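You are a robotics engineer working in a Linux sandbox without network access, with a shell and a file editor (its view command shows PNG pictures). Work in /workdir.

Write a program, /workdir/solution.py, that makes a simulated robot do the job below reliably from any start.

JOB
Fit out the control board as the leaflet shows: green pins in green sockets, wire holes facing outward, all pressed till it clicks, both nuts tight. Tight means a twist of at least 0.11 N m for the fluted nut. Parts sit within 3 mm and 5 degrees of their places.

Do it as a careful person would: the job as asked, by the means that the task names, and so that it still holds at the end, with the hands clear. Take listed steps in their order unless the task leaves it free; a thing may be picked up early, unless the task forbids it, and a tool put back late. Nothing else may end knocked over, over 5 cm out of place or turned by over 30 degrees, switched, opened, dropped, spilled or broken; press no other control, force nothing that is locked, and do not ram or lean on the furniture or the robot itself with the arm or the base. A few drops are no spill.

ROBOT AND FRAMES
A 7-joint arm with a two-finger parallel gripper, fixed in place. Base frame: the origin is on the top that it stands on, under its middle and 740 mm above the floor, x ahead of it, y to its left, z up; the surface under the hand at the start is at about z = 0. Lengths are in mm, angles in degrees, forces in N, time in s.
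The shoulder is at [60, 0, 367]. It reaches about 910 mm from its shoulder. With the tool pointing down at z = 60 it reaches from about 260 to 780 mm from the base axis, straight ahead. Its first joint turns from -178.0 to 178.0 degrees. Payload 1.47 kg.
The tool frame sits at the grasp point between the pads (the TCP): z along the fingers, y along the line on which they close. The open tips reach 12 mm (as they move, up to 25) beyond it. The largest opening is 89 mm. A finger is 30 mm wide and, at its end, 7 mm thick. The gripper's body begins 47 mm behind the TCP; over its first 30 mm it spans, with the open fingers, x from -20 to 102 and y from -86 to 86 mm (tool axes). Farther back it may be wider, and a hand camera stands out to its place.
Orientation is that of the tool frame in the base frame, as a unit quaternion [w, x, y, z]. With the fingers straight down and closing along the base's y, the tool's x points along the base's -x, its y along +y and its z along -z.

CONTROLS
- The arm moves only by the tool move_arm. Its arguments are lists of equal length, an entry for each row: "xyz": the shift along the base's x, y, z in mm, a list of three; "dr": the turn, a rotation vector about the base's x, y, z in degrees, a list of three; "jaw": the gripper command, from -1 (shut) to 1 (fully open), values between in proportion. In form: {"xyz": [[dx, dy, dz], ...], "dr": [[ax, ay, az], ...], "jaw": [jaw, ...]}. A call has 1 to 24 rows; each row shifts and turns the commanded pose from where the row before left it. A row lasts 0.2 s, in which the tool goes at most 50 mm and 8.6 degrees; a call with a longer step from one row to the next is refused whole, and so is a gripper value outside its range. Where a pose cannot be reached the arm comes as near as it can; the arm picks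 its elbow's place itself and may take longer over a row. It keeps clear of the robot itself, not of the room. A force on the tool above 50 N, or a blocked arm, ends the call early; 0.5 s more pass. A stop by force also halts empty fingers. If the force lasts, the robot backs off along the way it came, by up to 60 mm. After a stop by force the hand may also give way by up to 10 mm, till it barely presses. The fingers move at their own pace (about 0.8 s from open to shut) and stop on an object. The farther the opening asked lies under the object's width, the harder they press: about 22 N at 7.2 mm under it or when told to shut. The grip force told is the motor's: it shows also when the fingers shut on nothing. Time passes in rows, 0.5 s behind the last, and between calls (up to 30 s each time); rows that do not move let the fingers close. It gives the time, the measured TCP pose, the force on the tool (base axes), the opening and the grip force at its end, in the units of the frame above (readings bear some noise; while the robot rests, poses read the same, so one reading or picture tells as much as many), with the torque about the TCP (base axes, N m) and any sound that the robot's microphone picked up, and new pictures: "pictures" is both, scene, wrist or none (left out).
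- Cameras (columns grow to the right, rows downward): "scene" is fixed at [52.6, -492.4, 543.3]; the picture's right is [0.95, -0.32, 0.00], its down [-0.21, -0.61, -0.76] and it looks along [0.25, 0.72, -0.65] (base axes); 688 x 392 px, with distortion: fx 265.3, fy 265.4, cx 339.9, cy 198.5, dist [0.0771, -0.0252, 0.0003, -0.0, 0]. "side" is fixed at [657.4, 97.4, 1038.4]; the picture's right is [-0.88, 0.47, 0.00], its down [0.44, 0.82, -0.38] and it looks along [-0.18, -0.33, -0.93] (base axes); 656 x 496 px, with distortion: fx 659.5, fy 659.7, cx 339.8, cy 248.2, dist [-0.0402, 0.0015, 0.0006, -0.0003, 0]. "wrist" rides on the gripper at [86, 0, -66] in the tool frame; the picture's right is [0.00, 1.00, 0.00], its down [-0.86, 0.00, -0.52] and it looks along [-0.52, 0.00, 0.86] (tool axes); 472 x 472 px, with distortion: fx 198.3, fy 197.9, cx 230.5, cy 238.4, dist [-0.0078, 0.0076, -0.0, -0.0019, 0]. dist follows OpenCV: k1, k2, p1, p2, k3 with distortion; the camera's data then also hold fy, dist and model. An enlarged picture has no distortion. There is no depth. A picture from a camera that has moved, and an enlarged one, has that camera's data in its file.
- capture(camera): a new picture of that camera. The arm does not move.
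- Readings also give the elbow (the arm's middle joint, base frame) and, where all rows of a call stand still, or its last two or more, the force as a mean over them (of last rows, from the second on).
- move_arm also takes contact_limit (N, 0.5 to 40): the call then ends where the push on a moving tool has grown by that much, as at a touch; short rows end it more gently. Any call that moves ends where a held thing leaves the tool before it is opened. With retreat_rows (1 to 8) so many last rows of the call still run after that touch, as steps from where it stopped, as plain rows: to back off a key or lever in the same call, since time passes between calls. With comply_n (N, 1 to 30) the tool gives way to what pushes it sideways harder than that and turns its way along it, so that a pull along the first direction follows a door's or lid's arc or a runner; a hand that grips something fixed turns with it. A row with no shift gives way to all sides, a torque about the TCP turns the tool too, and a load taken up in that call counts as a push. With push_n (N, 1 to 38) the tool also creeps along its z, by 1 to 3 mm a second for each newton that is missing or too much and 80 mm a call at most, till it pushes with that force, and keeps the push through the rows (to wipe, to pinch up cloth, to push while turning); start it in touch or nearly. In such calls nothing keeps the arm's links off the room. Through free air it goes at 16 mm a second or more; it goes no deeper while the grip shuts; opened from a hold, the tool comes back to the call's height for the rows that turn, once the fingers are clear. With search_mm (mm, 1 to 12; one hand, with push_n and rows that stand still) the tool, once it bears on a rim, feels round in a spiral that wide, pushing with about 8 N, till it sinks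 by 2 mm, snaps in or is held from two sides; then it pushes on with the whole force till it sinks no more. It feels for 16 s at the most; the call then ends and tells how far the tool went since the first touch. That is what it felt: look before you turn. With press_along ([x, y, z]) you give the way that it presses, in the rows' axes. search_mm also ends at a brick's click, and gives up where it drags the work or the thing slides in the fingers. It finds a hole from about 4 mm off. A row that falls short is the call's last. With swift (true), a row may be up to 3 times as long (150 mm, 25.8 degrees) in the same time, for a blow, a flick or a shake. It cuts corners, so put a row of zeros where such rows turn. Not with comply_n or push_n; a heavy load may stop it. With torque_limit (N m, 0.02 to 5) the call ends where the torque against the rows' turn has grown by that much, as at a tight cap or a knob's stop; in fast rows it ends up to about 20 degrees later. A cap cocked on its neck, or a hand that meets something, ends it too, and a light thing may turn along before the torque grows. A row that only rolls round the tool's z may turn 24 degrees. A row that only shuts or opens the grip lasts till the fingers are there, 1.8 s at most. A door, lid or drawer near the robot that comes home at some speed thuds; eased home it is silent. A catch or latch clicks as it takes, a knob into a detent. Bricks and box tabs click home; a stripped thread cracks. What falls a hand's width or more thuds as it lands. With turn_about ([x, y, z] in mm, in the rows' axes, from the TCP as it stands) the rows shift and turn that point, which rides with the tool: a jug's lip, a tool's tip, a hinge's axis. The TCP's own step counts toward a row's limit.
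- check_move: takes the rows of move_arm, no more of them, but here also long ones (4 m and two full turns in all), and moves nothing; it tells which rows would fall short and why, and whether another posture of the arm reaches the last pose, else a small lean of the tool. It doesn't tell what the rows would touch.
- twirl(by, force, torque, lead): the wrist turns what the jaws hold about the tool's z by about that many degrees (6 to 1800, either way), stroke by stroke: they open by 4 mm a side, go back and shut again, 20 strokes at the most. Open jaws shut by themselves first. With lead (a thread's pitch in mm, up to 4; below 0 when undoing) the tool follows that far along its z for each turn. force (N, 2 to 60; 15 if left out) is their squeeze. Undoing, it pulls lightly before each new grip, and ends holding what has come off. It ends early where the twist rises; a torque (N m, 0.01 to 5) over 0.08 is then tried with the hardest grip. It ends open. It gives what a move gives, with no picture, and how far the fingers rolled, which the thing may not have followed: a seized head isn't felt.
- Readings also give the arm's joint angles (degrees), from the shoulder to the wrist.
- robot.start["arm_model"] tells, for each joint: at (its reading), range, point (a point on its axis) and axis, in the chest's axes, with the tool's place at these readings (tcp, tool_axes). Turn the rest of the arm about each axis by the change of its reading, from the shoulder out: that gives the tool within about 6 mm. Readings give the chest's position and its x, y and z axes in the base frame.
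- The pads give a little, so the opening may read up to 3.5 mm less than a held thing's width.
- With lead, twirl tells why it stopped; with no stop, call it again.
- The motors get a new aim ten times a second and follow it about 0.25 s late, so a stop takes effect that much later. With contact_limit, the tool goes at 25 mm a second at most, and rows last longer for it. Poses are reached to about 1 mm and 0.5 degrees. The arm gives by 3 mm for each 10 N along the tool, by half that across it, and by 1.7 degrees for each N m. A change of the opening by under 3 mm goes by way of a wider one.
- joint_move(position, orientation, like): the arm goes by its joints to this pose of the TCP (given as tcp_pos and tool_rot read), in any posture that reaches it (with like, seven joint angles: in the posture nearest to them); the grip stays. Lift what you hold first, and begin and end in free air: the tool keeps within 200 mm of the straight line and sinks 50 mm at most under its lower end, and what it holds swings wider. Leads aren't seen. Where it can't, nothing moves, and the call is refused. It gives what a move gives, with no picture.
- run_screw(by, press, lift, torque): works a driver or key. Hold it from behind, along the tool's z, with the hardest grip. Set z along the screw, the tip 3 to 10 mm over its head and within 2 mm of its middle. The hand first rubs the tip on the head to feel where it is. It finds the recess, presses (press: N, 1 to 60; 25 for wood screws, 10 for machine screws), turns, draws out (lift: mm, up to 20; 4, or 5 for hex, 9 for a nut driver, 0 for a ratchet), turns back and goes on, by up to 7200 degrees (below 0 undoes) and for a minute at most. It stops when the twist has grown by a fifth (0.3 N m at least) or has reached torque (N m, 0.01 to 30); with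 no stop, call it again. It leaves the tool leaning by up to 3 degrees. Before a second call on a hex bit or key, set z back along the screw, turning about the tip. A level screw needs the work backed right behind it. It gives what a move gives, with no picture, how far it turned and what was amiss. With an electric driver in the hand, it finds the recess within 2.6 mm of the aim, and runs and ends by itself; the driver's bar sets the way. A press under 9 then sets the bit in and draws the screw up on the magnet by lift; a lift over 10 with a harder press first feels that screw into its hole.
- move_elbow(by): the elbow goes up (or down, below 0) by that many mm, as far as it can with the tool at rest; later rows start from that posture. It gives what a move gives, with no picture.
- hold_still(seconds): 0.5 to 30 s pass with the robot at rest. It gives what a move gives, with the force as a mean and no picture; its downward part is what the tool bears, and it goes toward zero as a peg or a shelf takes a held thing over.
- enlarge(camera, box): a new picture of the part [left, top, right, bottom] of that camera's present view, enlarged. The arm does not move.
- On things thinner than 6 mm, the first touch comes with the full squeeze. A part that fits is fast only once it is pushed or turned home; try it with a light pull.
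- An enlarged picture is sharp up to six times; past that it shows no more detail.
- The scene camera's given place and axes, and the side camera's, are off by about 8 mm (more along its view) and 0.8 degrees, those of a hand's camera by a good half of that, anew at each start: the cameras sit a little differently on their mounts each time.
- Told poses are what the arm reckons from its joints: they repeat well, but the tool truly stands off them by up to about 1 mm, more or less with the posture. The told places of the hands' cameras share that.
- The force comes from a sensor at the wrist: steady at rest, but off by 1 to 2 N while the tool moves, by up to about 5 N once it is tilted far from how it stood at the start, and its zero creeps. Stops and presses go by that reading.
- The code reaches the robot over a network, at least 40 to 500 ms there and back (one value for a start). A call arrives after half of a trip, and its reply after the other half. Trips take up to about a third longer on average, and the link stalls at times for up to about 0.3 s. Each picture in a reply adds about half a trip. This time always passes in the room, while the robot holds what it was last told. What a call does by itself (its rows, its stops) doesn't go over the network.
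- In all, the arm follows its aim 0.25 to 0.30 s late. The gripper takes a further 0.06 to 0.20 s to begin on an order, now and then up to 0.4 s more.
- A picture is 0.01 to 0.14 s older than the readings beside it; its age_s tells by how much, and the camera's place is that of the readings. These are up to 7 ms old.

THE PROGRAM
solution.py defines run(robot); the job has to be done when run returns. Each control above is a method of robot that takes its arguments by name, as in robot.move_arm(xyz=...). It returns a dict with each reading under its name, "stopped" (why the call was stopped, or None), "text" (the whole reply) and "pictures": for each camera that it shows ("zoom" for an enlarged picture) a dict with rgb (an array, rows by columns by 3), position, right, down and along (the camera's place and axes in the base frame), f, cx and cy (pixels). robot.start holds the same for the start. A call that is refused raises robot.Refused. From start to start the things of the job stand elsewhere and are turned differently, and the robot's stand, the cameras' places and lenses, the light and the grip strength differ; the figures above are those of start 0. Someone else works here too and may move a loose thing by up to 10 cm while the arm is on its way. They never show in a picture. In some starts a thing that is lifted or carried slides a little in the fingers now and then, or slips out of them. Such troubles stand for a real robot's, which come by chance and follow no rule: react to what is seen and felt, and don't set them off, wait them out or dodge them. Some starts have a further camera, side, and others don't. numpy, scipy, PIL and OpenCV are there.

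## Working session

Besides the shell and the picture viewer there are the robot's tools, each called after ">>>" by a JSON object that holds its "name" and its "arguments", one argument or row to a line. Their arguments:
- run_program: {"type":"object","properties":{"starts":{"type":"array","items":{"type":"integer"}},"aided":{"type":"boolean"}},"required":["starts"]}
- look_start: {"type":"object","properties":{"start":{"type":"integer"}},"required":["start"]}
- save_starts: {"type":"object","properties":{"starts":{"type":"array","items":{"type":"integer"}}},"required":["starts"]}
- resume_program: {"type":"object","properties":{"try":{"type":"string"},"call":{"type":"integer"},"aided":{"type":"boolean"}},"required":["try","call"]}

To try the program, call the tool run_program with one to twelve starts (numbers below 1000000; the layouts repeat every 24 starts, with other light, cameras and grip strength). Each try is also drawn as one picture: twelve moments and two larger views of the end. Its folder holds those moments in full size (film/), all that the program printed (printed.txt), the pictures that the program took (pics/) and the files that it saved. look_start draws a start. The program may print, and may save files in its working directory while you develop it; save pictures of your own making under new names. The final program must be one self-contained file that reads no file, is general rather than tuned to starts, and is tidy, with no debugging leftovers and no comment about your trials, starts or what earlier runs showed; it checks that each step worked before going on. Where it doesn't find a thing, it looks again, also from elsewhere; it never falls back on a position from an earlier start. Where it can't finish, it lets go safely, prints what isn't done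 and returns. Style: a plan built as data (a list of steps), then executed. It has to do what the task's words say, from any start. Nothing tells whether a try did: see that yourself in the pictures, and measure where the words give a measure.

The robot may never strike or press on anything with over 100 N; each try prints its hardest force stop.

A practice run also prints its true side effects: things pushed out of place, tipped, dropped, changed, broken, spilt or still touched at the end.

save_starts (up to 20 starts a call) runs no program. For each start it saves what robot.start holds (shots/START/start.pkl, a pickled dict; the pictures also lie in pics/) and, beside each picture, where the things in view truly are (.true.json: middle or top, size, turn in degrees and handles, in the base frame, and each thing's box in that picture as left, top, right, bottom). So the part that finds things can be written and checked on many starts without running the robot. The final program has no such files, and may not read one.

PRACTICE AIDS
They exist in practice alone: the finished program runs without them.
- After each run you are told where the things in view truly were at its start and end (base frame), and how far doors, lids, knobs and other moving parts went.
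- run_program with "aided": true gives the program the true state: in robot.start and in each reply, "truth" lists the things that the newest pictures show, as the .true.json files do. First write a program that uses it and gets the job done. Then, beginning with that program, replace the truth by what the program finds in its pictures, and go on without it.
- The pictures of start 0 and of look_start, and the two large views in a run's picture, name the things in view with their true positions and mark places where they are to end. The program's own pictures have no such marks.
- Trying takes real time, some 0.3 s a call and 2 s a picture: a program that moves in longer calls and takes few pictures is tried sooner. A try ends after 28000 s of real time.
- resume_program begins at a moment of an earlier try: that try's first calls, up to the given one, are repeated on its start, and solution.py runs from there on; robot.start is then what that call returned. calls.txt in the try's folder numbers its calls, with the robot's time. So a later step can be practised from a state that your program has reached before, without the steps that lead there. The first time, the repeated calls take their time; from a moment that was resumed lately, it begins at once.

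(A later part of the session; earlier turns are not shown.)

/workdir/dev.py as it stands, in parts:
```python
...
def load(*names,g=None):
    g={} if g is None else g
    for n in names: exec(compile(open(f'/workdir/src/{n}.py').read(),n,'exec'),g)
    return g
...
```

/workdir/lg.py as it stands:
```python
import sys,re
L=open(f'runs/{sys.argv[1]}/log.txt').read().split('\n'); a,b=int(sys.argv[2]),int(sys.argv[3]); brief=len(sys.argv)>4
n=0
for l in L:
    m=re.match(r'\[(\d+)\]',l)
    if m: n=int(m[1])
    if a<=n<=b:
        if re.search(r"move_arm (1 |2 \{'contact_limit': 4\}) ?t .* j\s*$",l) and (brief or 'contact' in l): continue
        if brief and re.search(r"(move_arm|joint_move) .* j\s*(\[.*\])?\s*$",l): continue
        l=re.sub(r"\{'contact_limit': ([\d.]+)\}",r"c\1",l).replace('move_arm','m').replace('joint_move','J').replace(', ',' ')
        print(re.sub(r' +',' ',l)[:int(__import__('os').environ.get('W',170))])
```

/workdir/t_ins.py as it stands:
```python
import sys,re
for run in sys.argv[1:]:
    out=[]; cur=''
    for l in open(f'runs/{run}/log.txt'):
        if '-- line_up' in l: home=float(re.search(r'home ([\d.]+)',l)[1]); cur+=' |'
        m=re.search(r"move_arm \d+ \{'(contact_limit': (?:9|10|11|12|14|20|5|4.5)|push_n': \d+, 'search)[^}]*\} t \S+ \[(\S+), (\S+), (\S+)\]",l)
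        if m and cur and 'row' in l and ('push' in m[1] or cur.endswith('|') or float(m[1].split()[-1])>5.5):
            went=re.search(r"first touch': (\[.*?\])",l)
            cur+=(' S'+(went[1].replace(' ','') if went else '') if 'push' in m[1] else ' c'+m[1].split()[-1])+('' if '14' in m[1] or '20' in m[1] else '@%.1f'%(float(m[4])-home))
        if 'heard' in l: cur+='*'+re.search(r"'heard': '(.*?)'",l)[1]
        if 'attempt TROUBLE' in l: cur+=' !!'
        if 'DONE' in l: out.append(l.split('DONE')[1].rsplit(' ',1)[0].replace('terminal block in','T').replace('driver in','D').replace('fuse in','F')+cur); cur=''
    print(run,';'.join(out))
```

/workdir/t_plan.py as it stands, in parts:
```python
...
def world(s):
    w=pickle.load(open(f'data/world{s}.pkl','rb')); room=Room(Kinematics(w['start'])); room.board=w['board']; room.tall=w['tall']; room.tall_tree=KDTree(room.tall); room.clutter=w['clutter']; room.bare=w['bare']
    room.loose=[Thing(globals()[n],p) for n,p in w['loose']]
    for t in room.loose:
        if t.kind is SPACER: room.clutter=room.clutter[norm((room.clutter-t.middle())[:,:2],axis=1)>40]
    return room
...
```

>>> {"name": "run_program", "arguments": {
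  "starts": [5,6,7,8],
  "aided": true
}}

```text
start 5: the program ran to its end; ended at 1685 s after 887 calls; force stops 0; side effects: none; picture: runs/021_start5/film.png
truly, at the start (base frame, mm): control board middle [461.0, -259.0, 31.0], turned 179.0 degrees; tall spacer middle [671.0, -25.0, 16.0], turned -158.0 degrees; tall spacer middle [639.0, -364.0, 16.0], turned 37.0 degrees; fan bracket middle [285.0, -295.0, 7.0], turned -92.0 degrees; axis driver middle [646.0, -317.0, 11.0], turned 75.0 degrees; axis driver middle [552.0, -53.0, 11.0], turned 141.0 degrees; axis driver middle [675.0, -198.0, 11.0], turned 42.0 degrees; extruder driver middle [742.0, -64.0, 11.0], turned 129.0 degrees; extruder driver middle [599.0, -330.0, 11.0], turned 135.0 degrees; radio module middle [499.0, -120.0, 7.0], turned -88.0 degrees; terminal block middle [376.0, -97.0, 12.0], turned -110.0 degrees; terminal block middle [566.0, -143.0, 12.0], turned 131.0 degrees; terminal block middle [425.0, -121.0, 12.0], turned 20.0 degrees; flat fuse middle [239.0, -57.0, 3.0], turned 100.0 degrees; flat fuse middle [332.0, -213.0, 3.0], turned 26.0 degrees; fluted nut middle [448.0, -40.0, 6.0], turned 87.0 degrees
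truly, at the end (base frame, mm): control board middle [459.0, -259.0, 31.0], turned 180.0 degrees; tall spacer middle [540.0, -249.0, 32.0], turned 167.0 degrees; tall spacer middle [379.0, -248.0, 32.0], turned 45.0 degrees; fan bracket middle [460.0, -248.0, 54.0], turned 0.0 degrees; axis driver middle [460.0, -249.0, 29.0], turned -180.0 degrees; axis driver middle [514.0, -249.0, 29.0], turned 179.0 degrees; axis driver middle [487.0, -249.0, 29.0], turned 180.0 degrees; extruder driver middle [406.0, -248.0, 29.0], turned -180.0 degrees; extruder driver middle [433.0, -248.0, 29.0], turned 180.0 degrees; radio module middle [390.0, -197.0, 25.0], turned 179.0 degrees; terminal block middle [504.0, -198.0, 28.0], turned 180.0 degrees; terminal block middle [534.0, -198.0, 28.0], turned 180.0 degrees; terminal block middle [474.0, -198.0, 28.0], turned 180.0 degrees; flat fuse middle [444.0, -198.0, 28.0], turned -1.0 degrees; flat fuse middle [420.0, -197.0, 28.0], turned 0.0 degrees; fluted nut middle [540.0, -249.0, 61.0], turned 43.0 degrees
fuse in 15A: the place is out of reach
The board is fitted out.
real 1171 s

start 6: the program ran to its end; ended at 1117 s after 771 calls; force stops 0; side effects: none; picture: runs/021_start6/film.png
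truly, at the start (base frame, mm): control board middle [494.0, -307.0, 31.0], turned 178.0 degrees; tall spacer middle [715.0, -316.0, 16.0], turned 85.0 degrees; tall spacer middle [841.0, -284.0, 16.0], turned -43.0 degrees; fan bracket middle [344.0, -349.0, 7.0], turned -87.0 degrees; axis driver middle [644.0, -187.0, 11.0], turned 174.0 degrees; axis driver middle [766.0, -186.0, 11.0], turned 138.0 degrees; axis driver middle [813.0, -225.0, 11.0], turned 41.0 degrees; extruder driver middle [465.0, -177.0, 11.0], turned -6.0 degrees; extruder driver middle [415.0, -431.0, 11.0], turned -18.0 degrees; radio module middle [592.0, -172.0, 7.0], turned -44.0 degrees; terminal block middle [448.0, -109.0, 12.0], turned -145.0 degrees; terminal block middle [198.0, -263.0, 12.0], turned 97.0 degrees; terminal block middle [283.0, -247.0, 12.0], turned -172.0 degrees; flat fuse middle [215.0, -355.0, 3.0], turned -150.0 degrees; flat fuse middle [435.0, -62.0, 3.0], turned 100.0 degrees; fluted nut middle [294.0, -62.0, 6.0], turned -141.0 degrees
truly, at the end (base frame, mm): control board middle [494.0, -307.0, 31.0], turned 178.0 degrees; tall spacer middle [575.0, -300.0, 32.0], turned 79.0 degrees; tall spacer middle [441.0, -66.0, 16.0], turned -33.0 degrees; fan bracket middle [344.0, -349.0, 7.0], turned -87.0 degrees; axis driver middle [548.0, -299.0, 29.0], turned 178.0 degrees; axis driver middle [521.0, -298.0, 29.0], turned 178.0 degrees; axis driver middle [494.0, -297.0, 29.0], turned 178.0 degrees; extruder driver middle [440.0, -295.0, 29.0], turned 178.0 degrees; extruder driver middle [467.0, -296.0, 29.0], turned 178.0 degrees; radio module middle [426.0, -243.0, 26.0], turned 178.0 degrees; terminal block middle [570.0, -249.0, 28.0], turned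 178.0 degrees; terminal block middle [540.0, -248.0, 28.0], turned 178.0 degrees; terminal block middle [510.0, -246.0, 28.0], turned 178.0 degrees; flat fuse middle [480.0, -246.0, 28.0], turned -2.0 degrees; flat fuse middle [456.0, -245.0, 28.0], turned -2.0 degrees; fluted nut middle [294.0, -62.0, 6.0], turned -141.0 degrees
second spacer: no clear way was found
second spacer: the control board was not found again
second spacer: the control board was not found again
second spacer: the control board was not found again
second spacer: the control board was not found again
second spacer: the control board was not found again
second spacer: the control board was not found again
second spacer: the control board was not found again
second spacer: the control board was not found again
second spacer: the control board was not found again
Stopped: second spacer failed 10 times.
withdrawing: no clear way was found
withdrawing: no clear way was found
withdrawing: no clear way was found
Not done: second spacer, fan bracket, first nut, second nut, fan
real 781 s

start 7: the program ran to its end; ended at 1620 s after 924 calls; force stops 0; side effects: none; picture: runs/021_start7/film.png
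truly, at the start (base frame, mm): control board middle [436.0, -273.0, 31.0], turned -180.0 degrees; tall spacer middle [579.0, -349.0, 16.0], turned -8.0 degrees; tall spacer middle [425.0, -55.0, 16.0], turned -5.0 degrees; fan bracket middle [285.0, -295.0, 7.0], turned -92.0 degrees; axis driver middle [785.0, -280.0, 11.0], turned 22.0 degrees; axis driver middle [749.0, -443.0, 11.0], turned 107.0 degrees; axis driver middle [651.0, -20.0, 11.0], turned 139.0 degrees; extruder driver middle [576.0, -295.0, 11.0], turned 52.0 degrees; extruder driver middle [649.0, -155.0, 11.0], turned 70.0 degrees; radio module middle [677.0, -93.0, 7.0], turned 150.0 degrees; terminal block middle [375.0, -128.0, 12.0], turned 26.0 degrees; terminal block middle [195.0, -308.0, 12.0], turned 177.0 degrees; terminal block middle [111.0, -277.0, 12.0], turned -161.0 degrees; flat fuse middle [579.0, -135.0, 3.0], turned 106.0 degrees; flat fuse middle [292.0, -87.0, 3.0], turned -45.0 degrees; fluted nut middle [375.0, -64.0, 6.0], turned -121.0 degrees
truly, at the end (base frame, mm): control board middle [434.0, -273.0, 31.0], turned -179.0 degrees; tall spacer middle [514.0, -261.0, 32.0], turned -5.0 degrees; tall spacer middle [354.0, -263.0, 32.0], turned -35.0 degrees; fan bracket middle [434.0, -263.0, 54.0], turned 1.0 degrees; axis driver middle [461.0, -262.0, 29.0], turned -179.0 degrees; axis driver middle [434.0, -263.0, 29.0], turned -179.0 degrees; axis driver middle [488.0, -262.0, 29.0], turned -179.0 degrees; extruder driver middle [407.0, -263.0, 29.0], turned -179.0 degrees; extruder driver middle [380.0, -263.0, 29.0], turned -179.0 degrees; radio module middle [363.0, -213.0, 25.0], turned -179.0 degrees; terminal block middle [507.0, -210.0, 28.0], turned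 -180.0 degrees; terminal block middle [477.0, -211.0, 28.0], turned -179.0 degrees; terminal block middle [447.0, -211.0, 28.0], turned -179.0 degrees; flat fuse middle [417.0, -212.0, 28.0], turned 1.0 degrees; flat fuse middle [393.0, -212.0, 28.0], turned 0.0 degrees; fluted nut middle [514.0, -261.0, 61.0], turned -164.0 degrees
driver in X: the axis driver is not where it was expected
driver in Z: no axis driver was found that can be taken
terminal block in IN: the board is not where it was seen
second nut: no clear way was found
The board is fitted out.
real 1138 s

start 8: the program ran to its end; ended at 981 s after 814 calls; force stops 0; side effects: none; picture: runs/021_start8/film.png
truly, at the start (base frame, mm): control board middle [513.0, -300.0, 31.0], turned 174.0 degrees; tall spacer middle [744.0, -369.0, 16.0], turned -163.0 degrees; tall spacer middle [830.0, -212.0, 16.0], turned 87.0 degrees; fan bracket middle [353.0, -327.0, 7.0], turned -92.0 degrees; axis driver middle [697.0, -230.0, 11.0], turned -52.0 degrees; axis driver middle [522.0, -72.0, 11.0], turned 119.0 degrees; axis driver middle [672.0, -363.0, 11.0], turned -159.0 degrees; extruder driver middle [480.0, -147.0, 11.0], turned -173.0 degrees; extruder driver middle [592.0, -141.0, 11.0], turned -85.0 degrees; radio module middle [688.0, -189.0, 7.0], turned -93.0 degrees; terminal block middle [417.0, -431.0, 12.0], turned 132.0 degrees; terminal block middle [216.0, -269.0, 12.0], turned -128.0 degrees; terminal block middle [169.0, -279.0, 12.0], turned -125.0 degrees; flat fuse middle [468.0, -80.0, 3.0], turned -1.0 degrees; flat fuse middle [345.0, -150.0, 3.0], turned 22.0 degrees; fluted nut middle [207.0, -326.0, 6.0], turned -38.0 degrees
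truly, at the end (base frame, mm): control board middle [513.0, -300.0, 31.0], turned 174.0 degrees; tall spacer middle [744.0, -369.0, 16.0], turned -163.0 degrees; tall spacer middle [830.0, -212.0, 16.0], turned 87.0 degrees; fan bracket middle [353.0, -327.0, 7.0], turned -92.0 degrees; axis driver middle [541.0, -293.0, 29.0], turned 174.0 degrees; axis driver middle [568.0, -296.0, 29.0], turned 174.0 degrees; axis driver middle [514.0, -290.0, 29.0], turned 174.0 degrees; extruder driver middle [461.0, -284.0, 29.0], turned 174.0 degrees; extruder driver middle [488.0, -287.0, 29.0], turned 174.0 degrees; radio module middle [688.0, -189.0, 7.0], turned -93.0 degrees; terminal block middle [593.0, -247.0, 28.0], turned 174.0 degrees; terminal block middle [564.0, -244.0, 28.0], turned 174.0 degrees; terminal block middle [534.0, -241.0, 28.0], turned 174.0 degrees; flat fuse middle [551.0, -265.0, 20.0], turned -153.0 degrees; flat fuse middle [345.0, -150.0, 3.0], turned 22.0 degrees; fluted nut middle [207.0, -326.0, 6.0], turned -38.0 degrees
fuse in 15A: the part found no way in
fuse in 15A: the blue fuse is not where it was expected
fuse in 15A: no blue fuse was found that can be taken
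fuse in 15A: no blue fuse was found that can be taken
fuse in 15A: no blue fuse was found that can be taken
fuse in 15A: no blue fuse was found that can be taken
fuse in 15A: no blue fuse was found that can be taken
fuse in 15A: no blue fuse was found that can be taken
fuse in 15A: no blue fuse was found that can be taken
fuse in 15A: no blue fuse was found that can be taken
Stopped: fuse in 15A failed 10 times.
Not done: fuse in 15A, fuse in 10A, radio module, first spacer, second spacer, fan bracket, first nut, second nut, fan
real 678 s
```

```bash
cd /workdir; python3 t_ins.py 021_start5 021_start6 021_start7 021_start8; for s in 5 6 7 8; do echo == $s; grep -n "attempt TROUBLE\|pop\|SLID\|thud" runs/021_start$s/log.txt | cut -c1-180 | head -12; done
```

```text
021_start5  D X | c9@-0.4*snap; D Y | c9@5.2 S[0.7,0.7,-5.8]@-1.0 | c9@-0.5*snap; D Z | c9@-0.6*snap; D E0 | c9@-0.5*snap; D E1 | c9@-0.4*snap; T IN | c9@0.7 c14*snap; T BED | c9@0.2 c14*snap; T HOT | c9@0.5 c14*snap; F 15A !! | c9@3.1 | c9@3.4 | c9@3.1*snap; F 10A | c9@5.1 S[-0.5,1.3,-4.3]@0.5*snap; radio module | c9@2.9 | c9@3.6*snap; first spacer | c5@-0.6; second spacer | c5@-0.4; fan bracket | c5@-0.4; first nut |; second nut |; fan | c9@-0.3*snap
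021_start6  D X | c9@0.2*snap; D Y | c9@2.4*pop | c9@2.2*snap; D X; D Y*snap; D Z | c9@-0.2*snap; D E0 | c9@0.5*snap; D E1 | c9@0.7*snap; T IN | c9@2.0 c14*snap; T BED | c9@1.8 c14*snap; T HOT | c9@5.8 c14*snap; F 15A | c9@3.3 c14*snap; F 10A | c9@2.9 c14*snap; radio module | c9@2.7 | c9@3.7 | c9@4.3 c14*snap; first spacer | c5@0.5
021_start7  D X !! | c9@0.0*snap; D Y | c9@0.9*snap; D Z !! | c9@0.7*snap; D E0 | c9@0.1*snap; D E1 | c9@-0.1*snap; T IN !! | c9@1.5 c14*snap; T BED | c9@1.6 c14*snap; T HOT | c9@1.7 c14*snap; F 15A | c9@2.8 c14*snap; F 10A | c9@3.8 c14*snap; radio module | c9@4.3 S[0.1,2.2,-2.6]@1.5*snap; first spacer | c5@45.4 S[-1.1,1.2,-0.1]@0.4; second spacer | c5@0.3; fan bracket | c5@0.2; first nut |; second nut | !!; fan | c9@-0.1*snap
021_start8  D X | c9@0.7*snap; D Y | c9@1.1*snap; D Z | c9@1.2*snap; D E0 | c9@0.9*snap; D E1 | c9@0.6*snap; T IN | c9@0.9*snap; T BED | c9@6.0 c14*snap; T HOT | c9@9.0 S[-2.4,1.9,-6.5]@2.3 c14*snap
== 5
533:[451] !! attempt TROUBLE the place is out of reach
616:[511] -- check_hold SLID [ 0.79  0.   -1.22][ -0. -19.   0.] TRUE flat fuse d [ 1.15  1.65 -1.61] yaw -1.0 tilt 1 1s
618:[512] -- check_hold SLID [ 0.79  0.   -1.22][ -0. -19.   0.] TRUE flat fuse d [ 1.15  1.65 -1.6 ] yaw -1.0 tilt 1 1s
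634:[524] -- check_hold SLID [ 0.2  -0.   -0.49][ -0. -16.   0.] TRUE flat fuse d [ 0.11  0.95 -0.35] yaw -1.0 tilt 1 1s
636:[525] -- check_hold SLID [ 0.2  -0.   -0.49][ -0. -16.   0.] TRUE flat fuse d [ 0.12  0.94 -0.33] yaw -1.0 tilt 1 1s
748:[608] -- check_hold SLID [ 0.03  0.   -0.05][-0.  -8.5 -0. ] TRUE flat fuse d [ 0.34  1.04 -0.29] yaw 0.0 tilt 0 1s
== 6
218:[222] move_arm 9 {'contact_limit': 8} t 237.1 [526.7, -297.6, 75.2] F [0.0, 0.0, -0.1] w 14.1 19.8 j   {'heard': 'pop'} 
938:[747] !! attempt TROUBLE no clear way was found
== 7
139:[160] !! attempt TROUBLE the axis driver is not where it was expected
235:[228] !! attempt TROUBLE no axis driver was found that can be taken
434:[368] !! attempt TROUBLE the board is not where it was seen
893:[704] -- check_hold SLID [-0.63  0.    0.59][-0.  1.  0.] TRUE tall spacer d [ 0.76 -0.39  0.68] yaw -6.0 tilt 0 1s
1117:[858] !! attempt TROUBLE no clear way was found
== 8
260:[256] -- check_hold SLID [0.52 0.   2.03][-0. -0. -0.] TRUE axis driver d [ 0.42 -0.85 -0.73] yaw 174.0 tilt 1 2s
264:[259] -- check_hold SLID [0.72 0.   1.8 ][-0. -0. -0.] TRUE axis driver d [ 0.77 -0.59 -1.1 ] yaw 174.0 tilt 0 2s
340:[312] -- check_hold SLID [0.24 0.   0.99][ 0.  0. -0.] TRUE extruder driver d [-0.04 -1.16 -1.04] yaw 173.0 tilt 0 2s
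585:[491] -- check_hold SLID [ 0.67  0.   -1.1 ][  0.  -27.5   0. ] TRUE flat fuse d [ 0.39 -0.68 -0.8 ] yaw -7.0 tilt 0 1s
587:[492] -- check_hold SLID [ 0.67  0.   -1.1 ][  0.  -27.5   0. ] TRUE flat fuse d [ 0.39 -0.68 -0.8 ] yaw -7.0 tilt 0 1s
601:[502] -- check_hold SLID [ 0.71  0.   -1.05][  0. -27.   0.] TRUE flat fuse d [ 0.61 -0.65 -0.74] yaw -7.0 tilt 0 1s
603:[503] -- check_hold SLID [ 0.71  0.   -1.05][  0. -27.   0.] TRUE flat fuse d [ 0.62 -0.67 -0.73] yaw -7.0 tilt 0 1s
618:[514] -- check_hold SLID [ 0.69  0.   -1.05][  0.  -26.5   0. ] TRUE flat fuse d [ 0.8  -0.39 -1.02] yaw -7.0 tilt 0 1s
620:[515] -- check_hold SLID [ 0.48  0.   -0.81][  0. -26.   0.] TRUE flat fuse d [ 0.5  -0.36 -0.92] yaw -7.0 tilt 0 1s
622:[516] !! attempt TROUBLE the part found no way in
674:[567] !! attempt TROUBLE no blue fuse was found that can be taken
704:[602] !! attempt TROUBLE no blue fuse was found that can be taken
```

```bash
cd /workdir && grep -n "DONE terminal block in HOT" runs/021_start8/log.txt; n=$(grep "DONE terminal block in HOT" runs/021_start8/log.txt | sed 's/\[\([0-9]*\)\].*/\1/'); W=190 python3 lg.py 021_start8 $n $((n+125)) b
```

```text
507:[435] -- attempt DONE terminal block in HOT 49s
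[435] sight ORANGE_TERMINAL d [ 0. -0.15 0.58] [ 0.27 -0.14 0.04] q 0.89 a 0.90
[435] -- height_seen 0.6 flip q 0.89/0.67 a 0.90/0.66 TRUE terminal block d [ 0.41 0.52 -0.04] yaw 174.0 tilt 0 1s
[435] -- attempt DONE terminal block in HOT 49s
[435] -- standing_in False 0s
[435] -- choose fuse in 15A: at [468.53 -79.03 3. ] lean 0/0 w 18.8 area 36 STAGE 0s
[439] sight BLUE_FUSE d [-0.46 -0.27 -0. ] [0. 0. 0.07] q 0.81 a 0.76
[439] search BLUE_FUSE 1 at [468.07 -79.3 3. ] yaw -89 tilt 90 q 0.81 a 0.76 0.2s
[439] sight BLUE_FUSE d [0.08 0.01 0.15] [0.38 3.2 0.1 ] q 0.84 a 0.77
[439] -- look_again TRUE flat fuse d [-0.07 -0.7 -0. ] yaw -1.0 tilt 90 1s
[441] sight BLUE_FUSE d [-0.19 0.31 -0. ] [-0. 0. -0.05] q 0.87 a 0.72
[441] -- look_again TRUE flat fuse d [ 0.11 -1.01 -0. ] yaw -1.0 tilt 90 1s
[443] m 9 c2.5 t 548.5 [471.3 -79.7 25.1] F [-0.4 0.6 0.4] w 26.1 0.1 j stopped in row 8: TOUCH 
[446] sight BLUE_FUSE d [0.25 0.05 0. ] [ 0.01 -0.01 -0.05] q 0.75 a 0.05
[446] -- close_on vs plan [-0.09 0.05 -0.71 -0.01 0. 0.05] marks 259 z 2.7 TRUE flat fuse d [ 0.69 -0.59 0.28] yaw 35.0 tilt 90 3s
[451] sight BOARD d [-0.07 -0.06 -0.32] [ 0.03 -0.01 -0.01] q 0.80 a 0.75
[452] slide [0.06 0. 0.05] pitch 0.5 gain 0.005 n 259 0.5s
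[452] -- check_hold TRUE flat fuse d [ 0.28 1.64 -0.12] yaw -116.0 tilt 90 1s
[455] m 16 c2.5 t 568.9 [533.2 -241.3 65.0] F [-0.3 0.4 0.3] w 18.9 20.2 j stopped in row 11: TOUCH 
[459] sight BLUE_FUSE d [-0.17 -0.97 0. ] [ 0. 0. -0.63] q 0.85 a 0.90
[459] search BLUE_FUSE 1 at [ 536.35 -242.93 42.11] yaw -33 tilt 90 q 0.85 a 0.90 0.2s
[459] sight BLUE_FUSE d [ 0.42 -0.01 0.88] [ 0.81 0.1 -0.17] q 0.86 a 0.89
[459] -- look_again TRUE flat fuse d [ 0.7 0.93 -0.01] yaw 120.0 tilt 90 1s
[459] -- set_down 12s
[459] -- choose fuse in 15A: at [ 536.3 -242.93 42.01] lean 60/30 w 18.8 area 39 0s
[463] sight BOARD d [ 1.41 -0.13 0.25] [ 0.08 -0.02 0.2 ] q 0.78 a 0.82
[464] sight BLUE_FUSE d [ 0.08 -0.02 0. ] [-0. -0. -0.03] q 0.91 a 0.82
[464] search BLUE_FUSE 1 at [ 537.51 -242.98 42.81] yaw 175 tilt 90 q 0.92 a 0.82 0.2s
[464] sight BLUE_FUSE d [-0.62 0.06 1.08] [ 0.09 -0.29 0.13] q 0.95 a 0.79
[464] -- look_again TRUE flat fuse d [-0.6 0.99 -0.64] yaw 120.0 tilt 90 1s
[466] sight BLUE_FUSE d [-0.36 -0.49 0. ] [-0. -0. -0.08] q 0.92 a 0.81
[466] -- look_again TRUE flat fuse d [-0.25 1.47 -0.64] yaw 120.0 tilt 90 1s
[472] sight BLUE_FUSE d [ 0.85 -0.13 0. ] [ 0. -0. -0.05] q 0.69 a 0.59
[472] -- close_on vs plan [-0.56 0.02 -0.47 -0.04 0.02 0.03] marks 131 z 42.6 TRUE flat fuse d [-0.84 1.71 -0.64] yaw 80.0 tilt 90 4s
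[477] J REFUSED it found no way there; nothing moved
[483] slide [0. 0. 0.] pitch -0.5 gain 0.000 n 131 0.2s
[483] -- check_hold TRUE flat fuse d [-0.5 -0.4 -0.06] yaw -6.0 tilt 0 1s
[484] sight BOARD d [-0.21 1.16 0.13] [ 0.1 0.01 -0.22] q 0.77 a 0.77
[486] slide [0. 0. 0.] pitch -0.5 gain 0.000 n 131 0.2s
[486] -- check_hold TRUE flat fuse d [-0.93 -0.22 -0.13] yaw -7.0 tilt 0 1s
[487] sight BOARD d [-0.16 0. -0.02] [ 0.01 -0.06 0.01] q 0.74 a 0.65
[489] -- line_up home 48.1 8s
[490] m 20 c9 t 631.8 [492.0 -236.2 52.5] F [0.1 0.5 0.4] w 18.9 27.6 j stopped in row 13: TOUCH 
[491] slide [-0.32 0. -0.67] pitch -27.5 gain 0.157 n 131 0.2s
[491] -- check_hold SLID [ 0.67 0. -1.1 ][ 0. -27.5 0. ] TRUE flat fuse d [ 0.39 -0.68 -0.8 ] yaw -7.0 tilt 0 1s
[492] slide [-0.32 0. -0.67] pitch -27.5 gain 0.154 n 131 0.2s
[492] -- check_hold SLID [ 0.67 0. -1.1 ][ 0. -27.5 0. ] TRUE flat fuse d [ 0.39 -0.68 -0.8 ] yaw -7.0 tilt 0 1s
[494] slide [0. 0. 0.] pitch -1.0 gain 0.001 n 131 0.2s
[494] -- check_hold TRUE flat fuse d [-0.83 -0.44 -0.46] yaw -7.0 tilt 0 1s
[495] sight BOARD d [-0.13 -0.12 -0.1 ] [ 0.02 -0.04 -0.04] q 0.74 a 0.64
[497] slide [0. 0. 0.] pitch -1.0 gain 0.000 n 131 0.2s
[497] -- check_hold TRUE flat fuse d [-0.43 -0.53 0.27] yaw -7.0 tilt 0 1s
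[498] sight BOARD d [-0.03 0.3 0.04] [ 0.01 -0.07 0.04] q 0.73 a 0.64
[500] -- line_up home 48.2 6s
[501] m 20 c9 t 643.0 [491.7 -236.3 52.7] F [0.1 0.7 0.7] w 18.9 28.1 j stopped in row 13: TOUCH 
[502] slide [-0.26 0. -0.62] pitch -27.0 gain 0.163 n 131 0.3s
[502] -- check_hold SLID [ 0.71 0. -1.05][ 0. -27. 0.] TRUE flat fuse d [ 0.61 -0.65 -0.74] yaw -7.0 tilt 0 1s
[503] slide [-0.26 0. -0.62] pitch -27.0 gain 0.156 n 131 0.2s
[503] -- check_hold SLID [ 0.71 0. -1.05][ 0. -27. 0.] TRUE flat fuse d [ 0.62 -0.67 -0.73] yaw -7.0 tilt 0 1s
[505] slide [0. 0. 0.] pitch -2.0 gain 0.003 n 131 0.2s
[505] -- check_hold TRUE flat fuse d [-0.41 -0.66 -0.45] yaw -7.0 tilt 0 1s
[506] sight BOARD d [-0.14 -0.24 0.07] [ 0.02 -0.04 -0.04] q 0.75 a 0.63
[508] slide [0. 0. 0.] pitch 0.0 gain 0.000 n 131 0.2s
[508] -- check_hold TRUE flat fuse d [-0.81 -0.46 -0.04] yaw -7.0 tilt 0 1s
[509] sight BOARD d [ 0.13 0.02 -0.03] [ 0. -0.06 0.03] q 0.72 a 0.64
[512] -- line_up home 48.1 7s
[513] m 21 c9 t 654.8 [491.7 -236.5 52.8] F [-0.2 0.5 0.7] w 18.9 27.8 j stopped in row 13: TOUCH 
[514] slide [-0.26 0. -0.62] pitch -26.5 gain 0.163 n 131 0.2s
[514] -- check_hold SLID [ 0.69 0. -1.05][ 0. -26.5 0. ] TRUE flat fuse d [ 0.8 -0.39 -1.02] yaw -7.0 tilt 0 1s
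[515] slide [-0.46 0. -0.39] pitch -26.0 gain 0.163 n 131 0.2s
[515] -- check_hold SLID [ 0.48 0. -0.81][ 0. -26. 0.] TRUE flat fuse d [ 0.5 -0.36 -0.92] yaw -7.0 tilt 0 1s
[516] !! attempt TROUBLE the part found no way in
[518] J REFUSED it found no way there; nothing moved
[522] sight BOARD d [ 0.4 -1.24 0.04] [ 0.06 -0.01 0.24] q 0.74 a 0.79
[523] slide [-0.52 0. 0.74] pitch 0.0 gain 0.002 n 131 0.2s
[523] -- check_hold TRUE flat fuse d [-1.39 0.97 -0.04] yaw -100.0 tilt 90 1s
[526] m 15 c2.5 t 683.4 [516.5 -241.7 61.7] F [-0.2 2.0 -0.9] w 18.9 27.8 j stopped in row 4: TOUCH 
[530] sight BLUE_FUSE d [-0.15 -0.29 -0. ] [0. 0. 0.3] q 0.16 a -0.74
[530] search BLUE_FUSE 3 at [ 539.84 -254.78 49.63] yaw -53 tilt 90 q 0.21 a 0.63 0.3s
[530] sight BLUE_FUSE d [-0.03 -0.07 0. ] [ 0.24 -0.81 0.27] q 0.19 a 0.63
[530] !! look_again TROUBLE the blue fuse is not where it was expected
[530] !! set_down TROUBLE the blue fuse is not where it was expected
[530] !! recover TROUBLE the blue fuse is not where it was expected
[536] sight BOARD d [-0.99 0.47 -0.03] [ 0.07 -0.05 -0.19] q 0.81 a 0.72
```

```bash
cd /workdir && for s in 5 6; do n=$(grep "DONE fuse in 10A" runs/021_start$s/log.txt | sed 's/\[\([0-9]*\)\].*/\1/'); m=$(grep "DONE radio" runs/021_start$s/log.txt | sed 's/\[\([0-9]*\)\].*/\1/'); echo == $s; W=170 python3 lg.py 021_start$s $n $m b | grep -v "slide \|sight BOARD"; done
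```

```text
== 5
[614] sight RED_FUSE d [-0.02 0.22 1.04] [-0.36 0.18 0.74] q 0.92 a 0.96
[614] -- height_seen 1.0 TRUE flat fuse d [-0.85 1.89 0.11] yaw 0.0 tilt 1 1s
[614] -- attempt DONE fuse in 10A 85s
[614] -- standing_in False 0s
[614] -- choose radio module: at [ 498.1 -120.21 7.21] lean 0/0 w 16.6 area 38 0s
[618] sight RADIO d [ 1.33 -0.71 0. ] [ 0. -0. 0.12] q 0.86 a 0.43
[618] search RADIO 1 at [ 499.3 -120.93 7.42] yaw -88 tilt 0 q 0.87 a 0.43 0.3s
[618] sight RADIO d [-0.06 -0. 0.11] [-0.02 -0.94 0.02] q 0.87 a 0.43
[618] -- look_again flip q 0.85/0.56 a 0.43/-0.19 yaw -88 TRUE radio module d [-0.42 0.93 -0.21] yaw -88.0 tilt 0 1s
[620] sight RADIO d [0.07 0.05 0. ] [ 0. -0.01 -0.02] q 0.85 a 0.21
[620] -- look_again flip q 0.85/0.55 a 0.21/-0.37 yaw -88 TRUE radio module d [-0.49 0.88 -0.21] yaw -88.0 tilt 0 1s
[624] sight RADIO d [ 0.13 -0.05 0. ] [ 0. -0.02 0.15] q 0.74 a -0.00
[624] -- close_on vs plan [-0.01 -0.06 0.69 -0. 0.1 -0.15] marks 435 z 0.5 TRUE radio module d [-0.63 1.15 -0.21] yaw -88.0 tilt 0 3s
[629] -- check_hold TRUE radio module d [-0.13 0.64 -0.11] yaw 179.0 tilt 0 1s
[632] -- check_hold TRUE radio module d [-0.25 0.96 -0.32] yaw 179.0 tilt 0 1s
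[637] -- line_up home 52.9 15s
[638] m 19 c9 t 1012.7 [392.2 -197.7 55.8] F [-1.0 -0.1 1.9] w 16.4 20.8 j stopped in row 14: TOUCH 
[639] -- check_hold TRUE radio module d [ 0.24 0.64 -0.3 ] yaw 179.0 tilt 0 1s
[640] m 14 c13 t 1015.7 [391.2 -198.5 54.7] F [-1.3 -2.7 -1.1] w 16.8 21.3 j stopped in row 7: TOUCH 
[641] -- check_hold TRUE radio module d [-0.5 0.85 -0.24] yaw 179.0 tilt 0 1s
[643] -- check_hold TRUE radio module d [-0.52 1.48 -0.68] yaw 179.0 tilt 0 1s
[646] -- check_hold TRUE radio module d [-0.39 0.61 -0.44] yaw 179.0 tilt 0 1s
[651] -- line_up home 52.5 12s
[652] m 20 c9 t 1030.9 [390.8 -198.5 56.1] F [-2.4 -0.7 3.2] w 16.4 21.7 j stopped in row 13: TOUCH 
[653] -- check_hold TRUE radio module d [-0.24 0.77 -0.45] yaw 179.0 tilt 0 1s
[654] m 15 c13 t 1035.1 [390.9 -199.0 50.4] F [-1.9 -1.9 1.1] w 16.4 21.8 j stopped in row 13: TOUCH {'heard': 'snap'} 
[659] sight RADIO d [ 0.1 0.06 -1.46] [-0.32 0. -0.31] q 0.89 a 0.48
[659] -- height_seen -1.5 flip q 0.89/0.55 a 0.48/-0.16 TRUE radio module d [-0.06 1.18 -1.79] yaw 179.0 tilt 0 2s
[659] -- attempt DONE radio module 69s
[659] -- standing_in False 0s
[659] -- choose first spacer: at [671.57 -25.78 16.3 ] lean 0/0 w 14 area 84 0s
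== 6
[617] sight RED_FUSE d [ 0.02 -0.08 -0.77] [0.14 0.03 0.06] q 0.68 a 0.86
[617] -- height_seen -0.8 TRUE flat fuse d [ 1.24 -1.79 0.74] yaw -2.0 tilt 2 1s
[617] -- attempt DONE fuse in 10A 79s
[617] -- standing_in False 0s
[617] -- choose radio module: at [ 590.67 -171.19 7.2 ] lean 0/0 w 16.6 area 38 0s
[621] sight RADIO d [ 0.82 -0.13 0. ] [ 0. -0. 0.07] q 0.90 a 0.23
[621] search RADIO 1 at [ 591.48 -171.34 7.24] yaw -44 tilt 0 q 0.91 a 0.23 0.4s
[621] sight RADIO d [ 0.05 0.03 -0.08] [ 0.09 -0.41 -0.02] q 0.91 a 0.24
[621] -- look_again flip q 0.90/0.59 a 0.23/-0.36 yaw -44 TRUE radio module d [ 0.51 -0.67 -0.2 ] yaw -44.0 tilt 0 1s
[623] sight RADIO d [-0.01 -0.1 0. ] [ 0. -0. 0.02] q 0.84 a -0.19
[623] -- look_again flip q 0.84/0.53 a -0.19/-0.72 yaw -44 TRUE radio module d [ 0.52 -0.57 -0.2 ] yaw -44.0 tilt 0 1s
[628] sight RADIO d [-0.04 -0.06 -0. ] [-0.02 0.02 0.13] q 0.66 a -0.36
[628] -- close_on vs plan [ 0.2 -0.01 -0.45 0. -0.08 -0.13] marks 365 z 0.5 TRUE radio module d [-0.19 -0.75 -0.19] yaw -43.0 tilt 0 4s
[633] -- check_hold TRUE radio module d [ 1.12 -0.71 0.21] yaw 178.0 tilt 0 1s
[636] -- check_hold TRUE radio module d [ 1.01 -0.65 -0.78] yaw 178.0 tilt 1 1s
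[641] -- line_up home 50.9 14s
[642] m 20 c9 t 923.2 [427.0 -243.1 53.6] F [1.2 -0.3 -0.2] w 16.3 21.2 j stopped in row 15: TOUCH 
[643] -- check_hold TRUE radio module d [ 1.01 -0.07 0.27] yaw 178.0 tilt 0 1s
[644] m 14 c13 t 926.5 [427.1 -243.0 52.8] F [1.4 -0.3 0.3] w 16.3 21.6 j stopped in row 11: TOUCH 
[645] -- check_hold TRUE radio module d [0.85 0.3 0.08] yaw 178.0 tilt 0 1s
[647] -- check_hold TRUE radio module d [ 1.36 -0.73 -0.19] yaw 178.0 tilt 0 1s
[650] -- check_hold TRUE radio module d [ 0.63 -0.42 0.1 ] yaw 178.0 tilt 0 1s
[655] -- line_up home 50.9 12s
[656] m 19 c9 t 940.2 [426.3 -243.6 54.6] F [1.2 -0.2 0.5] w 16.3 22.1 j stopped in row 13: TOUCH 
[657] -- check_hold TRUE radio module d [ 0.38 -0.4 0.17] yaw 178.0 tilt 1 1s
[658] m 15 c13 t 943.3 [426.5 -243.3 53.5] F [1.6 0.2 -1.1] w 16.3 22.4 j stopped in row 9: TOUCH 
[659] -- check_hold TRUE radio module d [ 0.15 0.13 -0.56] yaw 178.0 tilt 1 1s
[661] -- check_hold TRUE radio module d [ 1.13 -0.42 -0.11] yaw 178.0 tilt 1 1s
[664] -- check_hold TRUE radio module d [ 1.18 -0.06 -0.15] yaw 178.0 tilt 0 1s
[669] -- line_up home 50.7 11s
[670] m 19 c9 t 956.7 [426.2 -243.7 55.0] F [1.2 0.0 0.5] w 16.3 21.9 j stopped in row 12: TOUCH 
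[671] -- check_hold TRUE radio module d [ 0.57 -0.46 0.15] yaw 178.0 tilt 0 1s
[672] m 15 c13 t 959.9 [426.3 -243.5 54.0] F [1.0 0.2 0.5] w 16.3 22.1 j stopped in row 9: TOUCH 
[673] -- check_hold TRUE radio module d [ 0.77 -0.36 -0.05] yaw 178.0 tilt 0 1s
[683] m 22 c14 t 979.5 [425.6 -242.9 58.0] F [0.2 -0.1 -0.4] w 0.0 22.6 j stopped in row 19: TOUCH {'heard': 'snap'} 
[687] sight RADIO d [ 0.17 -0.44 -0.16] [ 0.07 0.46 -0.24] q 0.91 a 0.37
[687] -- height_seen -0.2 flip q 0.91/0.51 a 0.37/-0.21 TRUE radio module d [ 0.75 -0.83 0.21] yaw 178.0 tilt 2 1s
[687] -- attempt DONE radio module 103s
[687] -- standing_in False 0s
[687] -- choose first spacer: at [ 714.32 -313.77 16.3 ] lean 15/15 w 14 area 86 0s
```

```bash
cd /workdir && W=190 python3 lg.py 021_start6 212 256 | grep -v "slide \["; W=200 python3 lg.py 021_start6 730 750
```

```text
[212] -- check_hold TRUE axis driver d [-0.55 0.11 -0.39] yaw 178.0 tilt 0 2s
[213] sight BOARD d [0.16 0.1 0.2 ] [ 0.02 0.05 -0.03] q 0.79 a 0.79
[214] m 17 c4 t 221.4 [527.9 -297.6 71.3] F [-0.1 -0.1 0.2] w 14.1 19.4 j 
[215] -- check_hold TRUE axis driver d [-0.42 -0.62 -0.31] yaw 178.0 tilt 1 2s
[216] sight BOARD d [ 0.13 -0.12 0.2 ] [-0.01 0.06 0.03] q 0.73 a 0.72
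[217] m 3 c4 t 224.9 [527.0 -297.9 66.4] F [0.1 -0.1 0.2] w 14.1 19.4 j 
[217] -- line_up home 57.2 12s
[218] m 19 c9 t 228.2 [527.4 -298.0 59.6] F [0.4 -0.4 0.6] w 14.1 19.9 j stopped in row 14: TOUCH 
[219] -- check_hold TRUE axis driver d [-0.62 -0.1 -0.64] yaw 177.0 tilt 0 3s
[220] m 13 c13 t 232.8 [527.3 -298.1 59.3] F [0.6 0.1 0.8] w 14.1 19.3 j stopped in row 10: TOUCH 
[221] -- check_hold TRUE axis driver d [-0.95 -0.02 -0.53] yaw 177.0 tilt 0 2s
[222] m 9 c8 t 237.1 [526.7 -297.6 75.2] F [0.0 0.0 -0.1] w 14.1 19.8 j {'heard': 'pop'} 
[223] -- check_hold TRUE axis driver d [-0.84 -0.75 -0.08] yaw 177.0 tilt 0 2s
[224] sight BOARD d [0.35 0.13 0.26] [-0.02 0.05 0.02] q 0.73 a 0.73
[226] -- check_hold TRUE axis driver d [-0.49 -0.53 -0.75] yaw 177.0 tilt 0 3s
[227] sight BOARD d [-0.15 -0.32 0.42] [-0.01 0.05 -0.01] q 0.72 a 0.68
[228] -- line_up home 57.4 11s
[229] m 19 c9 t 247.7 [527.5 -298.0 59.6] F [0.2 -0.2 0.6] w 14.1 19.7 j stopped in row 15: TOUCH {'heard': 'snap'} 
[230] m 1 t 248.7 [527.4 -298.0 59.4] F [0.1 -0.1 0.2] w 21.1 0.0 j 
[231] m 6 c8 t 250.5 [520.8 -297.0 83.1] F [0.2 -0.2 0.0] w 21.1 0.1 j 
[232] m 4 t 252.0 [508.9 -297.0 147.2] F [0.0 -0.1 0.3] w 21.1 0.1 j 
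[233] sight BOARD d [0.11 0.24 0.47] [ 0.02 0.06 -0.04] q 0.78 a 0.78
[234] sight AXIS_DRIVER d [ 0.07 -0.05 1.63] [-0.11 -0.29 0.26] q 0.87 a 0.86
[234] -- height_seen 1.6 flip q 0.87/0.78 a 0.86/0.45 TRUE axis driver d [-0.22 -0.09 0.55] yaw 178.0 tilt 0 2s
[234] -- attempt DONE driver in Y 61s
[235] J t 256.6 [545.1 -295.8 153.6] F [0.1 -0.2 0.3] w 21.1 0.0 j [-32 25 1 120 -2 20 1] 
[236] m 1 t 257.4 [545.0 -295.9 153.7] F [0.0 -0.2 0.3] w 21.1 0.1 j 
[237] m 1 t 259.0 [545.0 -295.9 153.6] F [-0.2 -0.2 0.3] w 88.8 0.1 j 
[239] sight BOARD d [-0.96 0.37 0.01] [0.05 0.04 0.03] q 0.75 a 0.66
[240] sight AXIS_DRIVER d [-0.28 0.07 0. ] [ 0. -0. 0.59] q 0.90 a 0.63
[240] search AXIS_DRIVER 1 at [ 547.94 -298.45 29.02] yaw 178 tilt 0 q 0.90 a 0.64 0.5s
[240] sight AXIS_DRIVER d [ 0.1 -0.06 0.4 ] [ 0.12 -0.05 -0. ] q 0.90 a 0.64
[240] -- look_again flip q 0.90/0.81 a 0.63/0.24 yaw 178 TRUE axis driver d [ 1.08 -0.56 0.02] yaw 178.0 tilt 0 2s
[240] -- standing_in True 5s
[241] m 1 t 262.3 [545.0 -295.9 153.5] F [-0.1 -0.1 0.2] w 0.0 20.6 j 
[242] J t 263.7 [548.1 -298.7 154.6] F [0.5 -0.3 0.1] w 0.0 20.7 j [-32 32 0 103 0 45 -29] 
[243] m 1 t 264.5 [547.9 -298.7 154.6] F [0.1 -0.1 0.0] w 0.0 20.5 j 
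[244] sight BOARD d [-0.29 0.16 0.26] [ 0. -0.09 -0.05] q 0.74 a 0.73
[245] m 18 c4 t 269.1 [550.3 -298.6 73.0] F [0.0 0.0 0.1] w 0.0 21.2 j 
[247] m 21 c14 t 274.7 [547.2 -298.5 64.8] F [-0.1 0.0 0.1] w 0.0 21.3 j stopped in row 20: TOUCH 
[248] m 14 c20 t 277.8 [547.2 -298.9 64.8] F [-0.4 0.1 1.0] w 0.0 21.8 j stopped in row 13: TOUCH 
[249] m 7 c8 t 279.9 [547.4 -298.0 89.0] F [0.2 -0.1 -0.1] w 0.0 21.3 j 
[250] m 4 t 281.3 [547.4 -299.1 155.5] F [0.2 -0.1 -0.1] w 0.0 21.0 j 
[251] sight BOARD d [-0.14 -0.15 -0.08] [-0. -0.08 0.03] q 0.74 a 0.73
[252] sight AXIS_DRIVER d [0.01 0.01 0.17] [0.12 0.22 0.65] q 0.84 a 0.75
[252] -- height_seen 0.2 flip q 0.84/0.74 a 0.75/0.32 TRUE axis driver d [ 1.2 -0.5 0. ] yaw 178.0 tilt 0 2s
[252] -- attempt DONE driver in X 16s
[253] J t 283.6 [517.0 -293.9 152.9] F [0.3 0.3 0.4] w 0.0 21.0 j [-32 22 -1 126 1 18 0] 
[254] m 1 t 284.5 [516.8 -294.4 152.7] F [0.0 -0.1 0.2] w 0.0 21.1 j 
[255] m 1 t 286.3 [516.6 -294.4 152.8] F [0.1 0.1 0.1] w 88.8 0.2 j 
[730] sight SPACER d [ 0.99 -0.36 0. ] [ 0. 0. -0.] q 0.63 a 0.92
[730] -- close_on vs plan [ 0.68 -0.18 1.04 0. -0.07 0. ] marks 109 z 0.5 TRUE tall spacer d [-3.76 0.55 -0.29] yaw -43.0 tilt 0 3s
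[731] m 6 c8 t 1053.1 [839.9 -283.5 59.3] F [0.0 -0.3 0.0] w 13.6 20.3 j 
[732] m 6 t 1054.9 [790.1 -274.9 110.8] F [-0.1 -0.2 0.1] w 13.6 19.5 j 
[733] J t 1056.1 [789.9 -274.9 220.7] F [0.2 0.2 0.4] w 13.6 19.9 j [-30 48 13 85 17 3 148] 
[734] m 1 t 1056.9 [789.7 -275.0 220.8] F [0.0 -0.1 0.0] w 13.6 19.9 j 
[735] J REFUSED it found no way there; nothing moved
[736] m 24 t 1062.5 [672.7 -201.2 149.6] F [0.2 -0.2 -0.1] w 13.6 19.4 j 
[737] m 24 t 1067.9 [550.8 -123.5 118.4] F [0.2 -0.1 -0.4] w 13.6 19.2 j 
[738] m 24 t 1073.3 [445.7 -72.9 113.3] F [0.1 -0.3 -0.1] w 13.6 19.1 j 
[739] m 13 t 1077.2 [390.5 -65.9 110.6] F [0.3 -0.1 0.0] w 13.6 19.9 j 
[740] slide [ 0.4 0. -0.82] pitch -0.5 gain 0.015 n 109 0.2s
[740] -- check_hold TRUE tall spacer d [-2.89 0.01 0.47] yaw -33.0 tilt 0 1s
[741] m 16 c4 t 1081.3 [440.3 -66.1 60.9] F [0.0 -0.3 0.2] w 13.6 20.2 j 
[742] m 4 c4 t 1082.7 [440.1 -65.7 49.0] F [0.1 -0.1 0.0] w 13.6 19.6 j 
[743] m 15 c2.5 t 1086.2 [439.7 -65.9 40.0] F [-0.1 -0.3 0.7] w 13.6 19.4 j stopped in row 15: TOUCH 
[744] m 1 t 1087.2 [439.7 -65.8 40.0] F [0.0 -0.1 0.1] w 20.8 0.1 j 
[745] m 7 c8 t 1089.2 [422.7 -65.5 58.3] F [0.2 -0.2 0.0] w 20.8 0.0 j 
[746] m 4 t 1090.7 [390.2 -66.2 109.0] F [0.2 -0.4 0.1] w 20.8 0.1 j 
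[747] sight SPACER d [-2.9 0.39 -0. ] [0. 0. 0.88] q 0.77 a 0.98
[747] search SPACER 1 at [441.74 -65.49 15.85] yaw 16 tilt 0 q 0.80 a 0.98 0.2s
[747] sight SPACER d [ 1.42 0.01 -0.89] [-0.12 0.42 0.55] q 0.79 a 0.99
[747] -- look_again TRUE tall spacer d [-0.1 -0.49 -0.3 ] yaw -33.0 tilt 0 1s
[747] -- set_down 20s
[747] -- choose second spacer: at [441.1 -65.51 16.3 ] lean 0/0 w 14 area 84 0s
[747] !! attempt TROUBLE no clear way was found
[748] m 7 c8 t 1092.8 [383.7 -66.6 115.7] F [0.1 0.0 0.1] w 20.8 0.0 j {'out of reach approached as far as the arm can': "row 3 (row 3: the arm would meet the robot's body; short by 3.0 mm and 0.0 deg
[749] m 4 t 1093.7 [383.8 -66.6 115.6] F [0.0 -0.1 0.1] w 20.8 0.1 j {'out of reach approached as far as the arm can': "row 1 (row 1: the arm would meet the robot's body; short by 25.0 mm and 0.0 degr
[749] !! recover TROUBLE the control board was not found again
[750] m 7 c8 t 1095.1 [383.7 -66.6 115.6] F [0.0 0.0 0.1] w 20.8 0.1 j {'out of reach approached as far as the arm can': "row 1 (row 1: the arm would meet the robot's body; short by 4.0 mm and 0.0 deg
```

```bash
cd /workdir && sed -n '219,222p;744,748p' runs/021_start6/calls.txt | cut -c1-400; grep -n "enlarge keys" runs/021_start6/log.txt; grep -c REFUSED runs/021_start*/log.txt; grep -h "REFUSED" runs/021_start*/log.txt | cut -d' ' -f2- | sort | uniq -c; python3 - <<'EOF'
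import pickle
w=pickle.load(open('/workdir/runs/021_start6/world.pkl','rb')); print(w['start']['arm_model']); print(w['start'].keys())
EOF
```

```text
219 228.3 s enlarge
220 232.8 s move_arm
221 232.8 s enlarge
222 237.1 s move_arm
744 1092.8 s move_arm
745 1093.7 s move_arm
746 1095.1 s move_arm
747 1095.9 s move_arm
748 1097.4 s move_arm
4:[4] enlarge keys ['stopped', 'text', '1.01 times; it has an f, cx and cy of its own', 'truth', 'pictures']
runs/021_start5/log.txt:3
runs/021_start6/log.txt:4
runs/021_start7/log.txt:3
runs/021_start8/log.txt:2
     12 joint_move REFUSED it found no way there; nothing moved
{'at': [-84.35, -0.09, -0.22, 124.68, 0.0, 55.41, 95.36], 'range': [[-175.0, 175.0], [-116.0, 118.0], [-175.0, 175.0], [-3.0, 181.0], [-175.0, 175.0], [-95.0, 178.0], [-175.0, 175.0]], 'point': [[60.0, 0.0, 0.0], [60.0, 0.0, 0.0], [60.0, 0.4, 293.0], [64.9, -51.8, 293.1], [95.8, -376.3, 162.5], [95.8, -376.3, 162.5], [102.9, -452.0, 65.5]], 'axis': [[0.0, 0.0, 1.0], [0.9951, 0.0985, 0.0], [-0.0001, 0.0015, 1.0], [0.9955, 0.0946, 0.0], [0.0779, -0.8195, -0.5678], [0.9955, 0.0946, 0.0], [-0.0001, 0.0, -1.0]], 'slides': [False, False, False, False, False, False, False], 'tcp': [102.9, -452.0, -84.3], 'tool_axes': [[-1.0, -0.0011, 0.0], [-0.0011, 1.0, 0.0], [-0.0001, 0.0, -1.0]]}
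dict_keys(['stopped', 'text', 'time', 'tcp_pos', 'tool_rot', 'contact_force', 'moment', 'gripper_width', 'gripper_force', 'joint angles', 'elbow', 'chest position', 'chest axes', 'truth', 'arm_model'])
```

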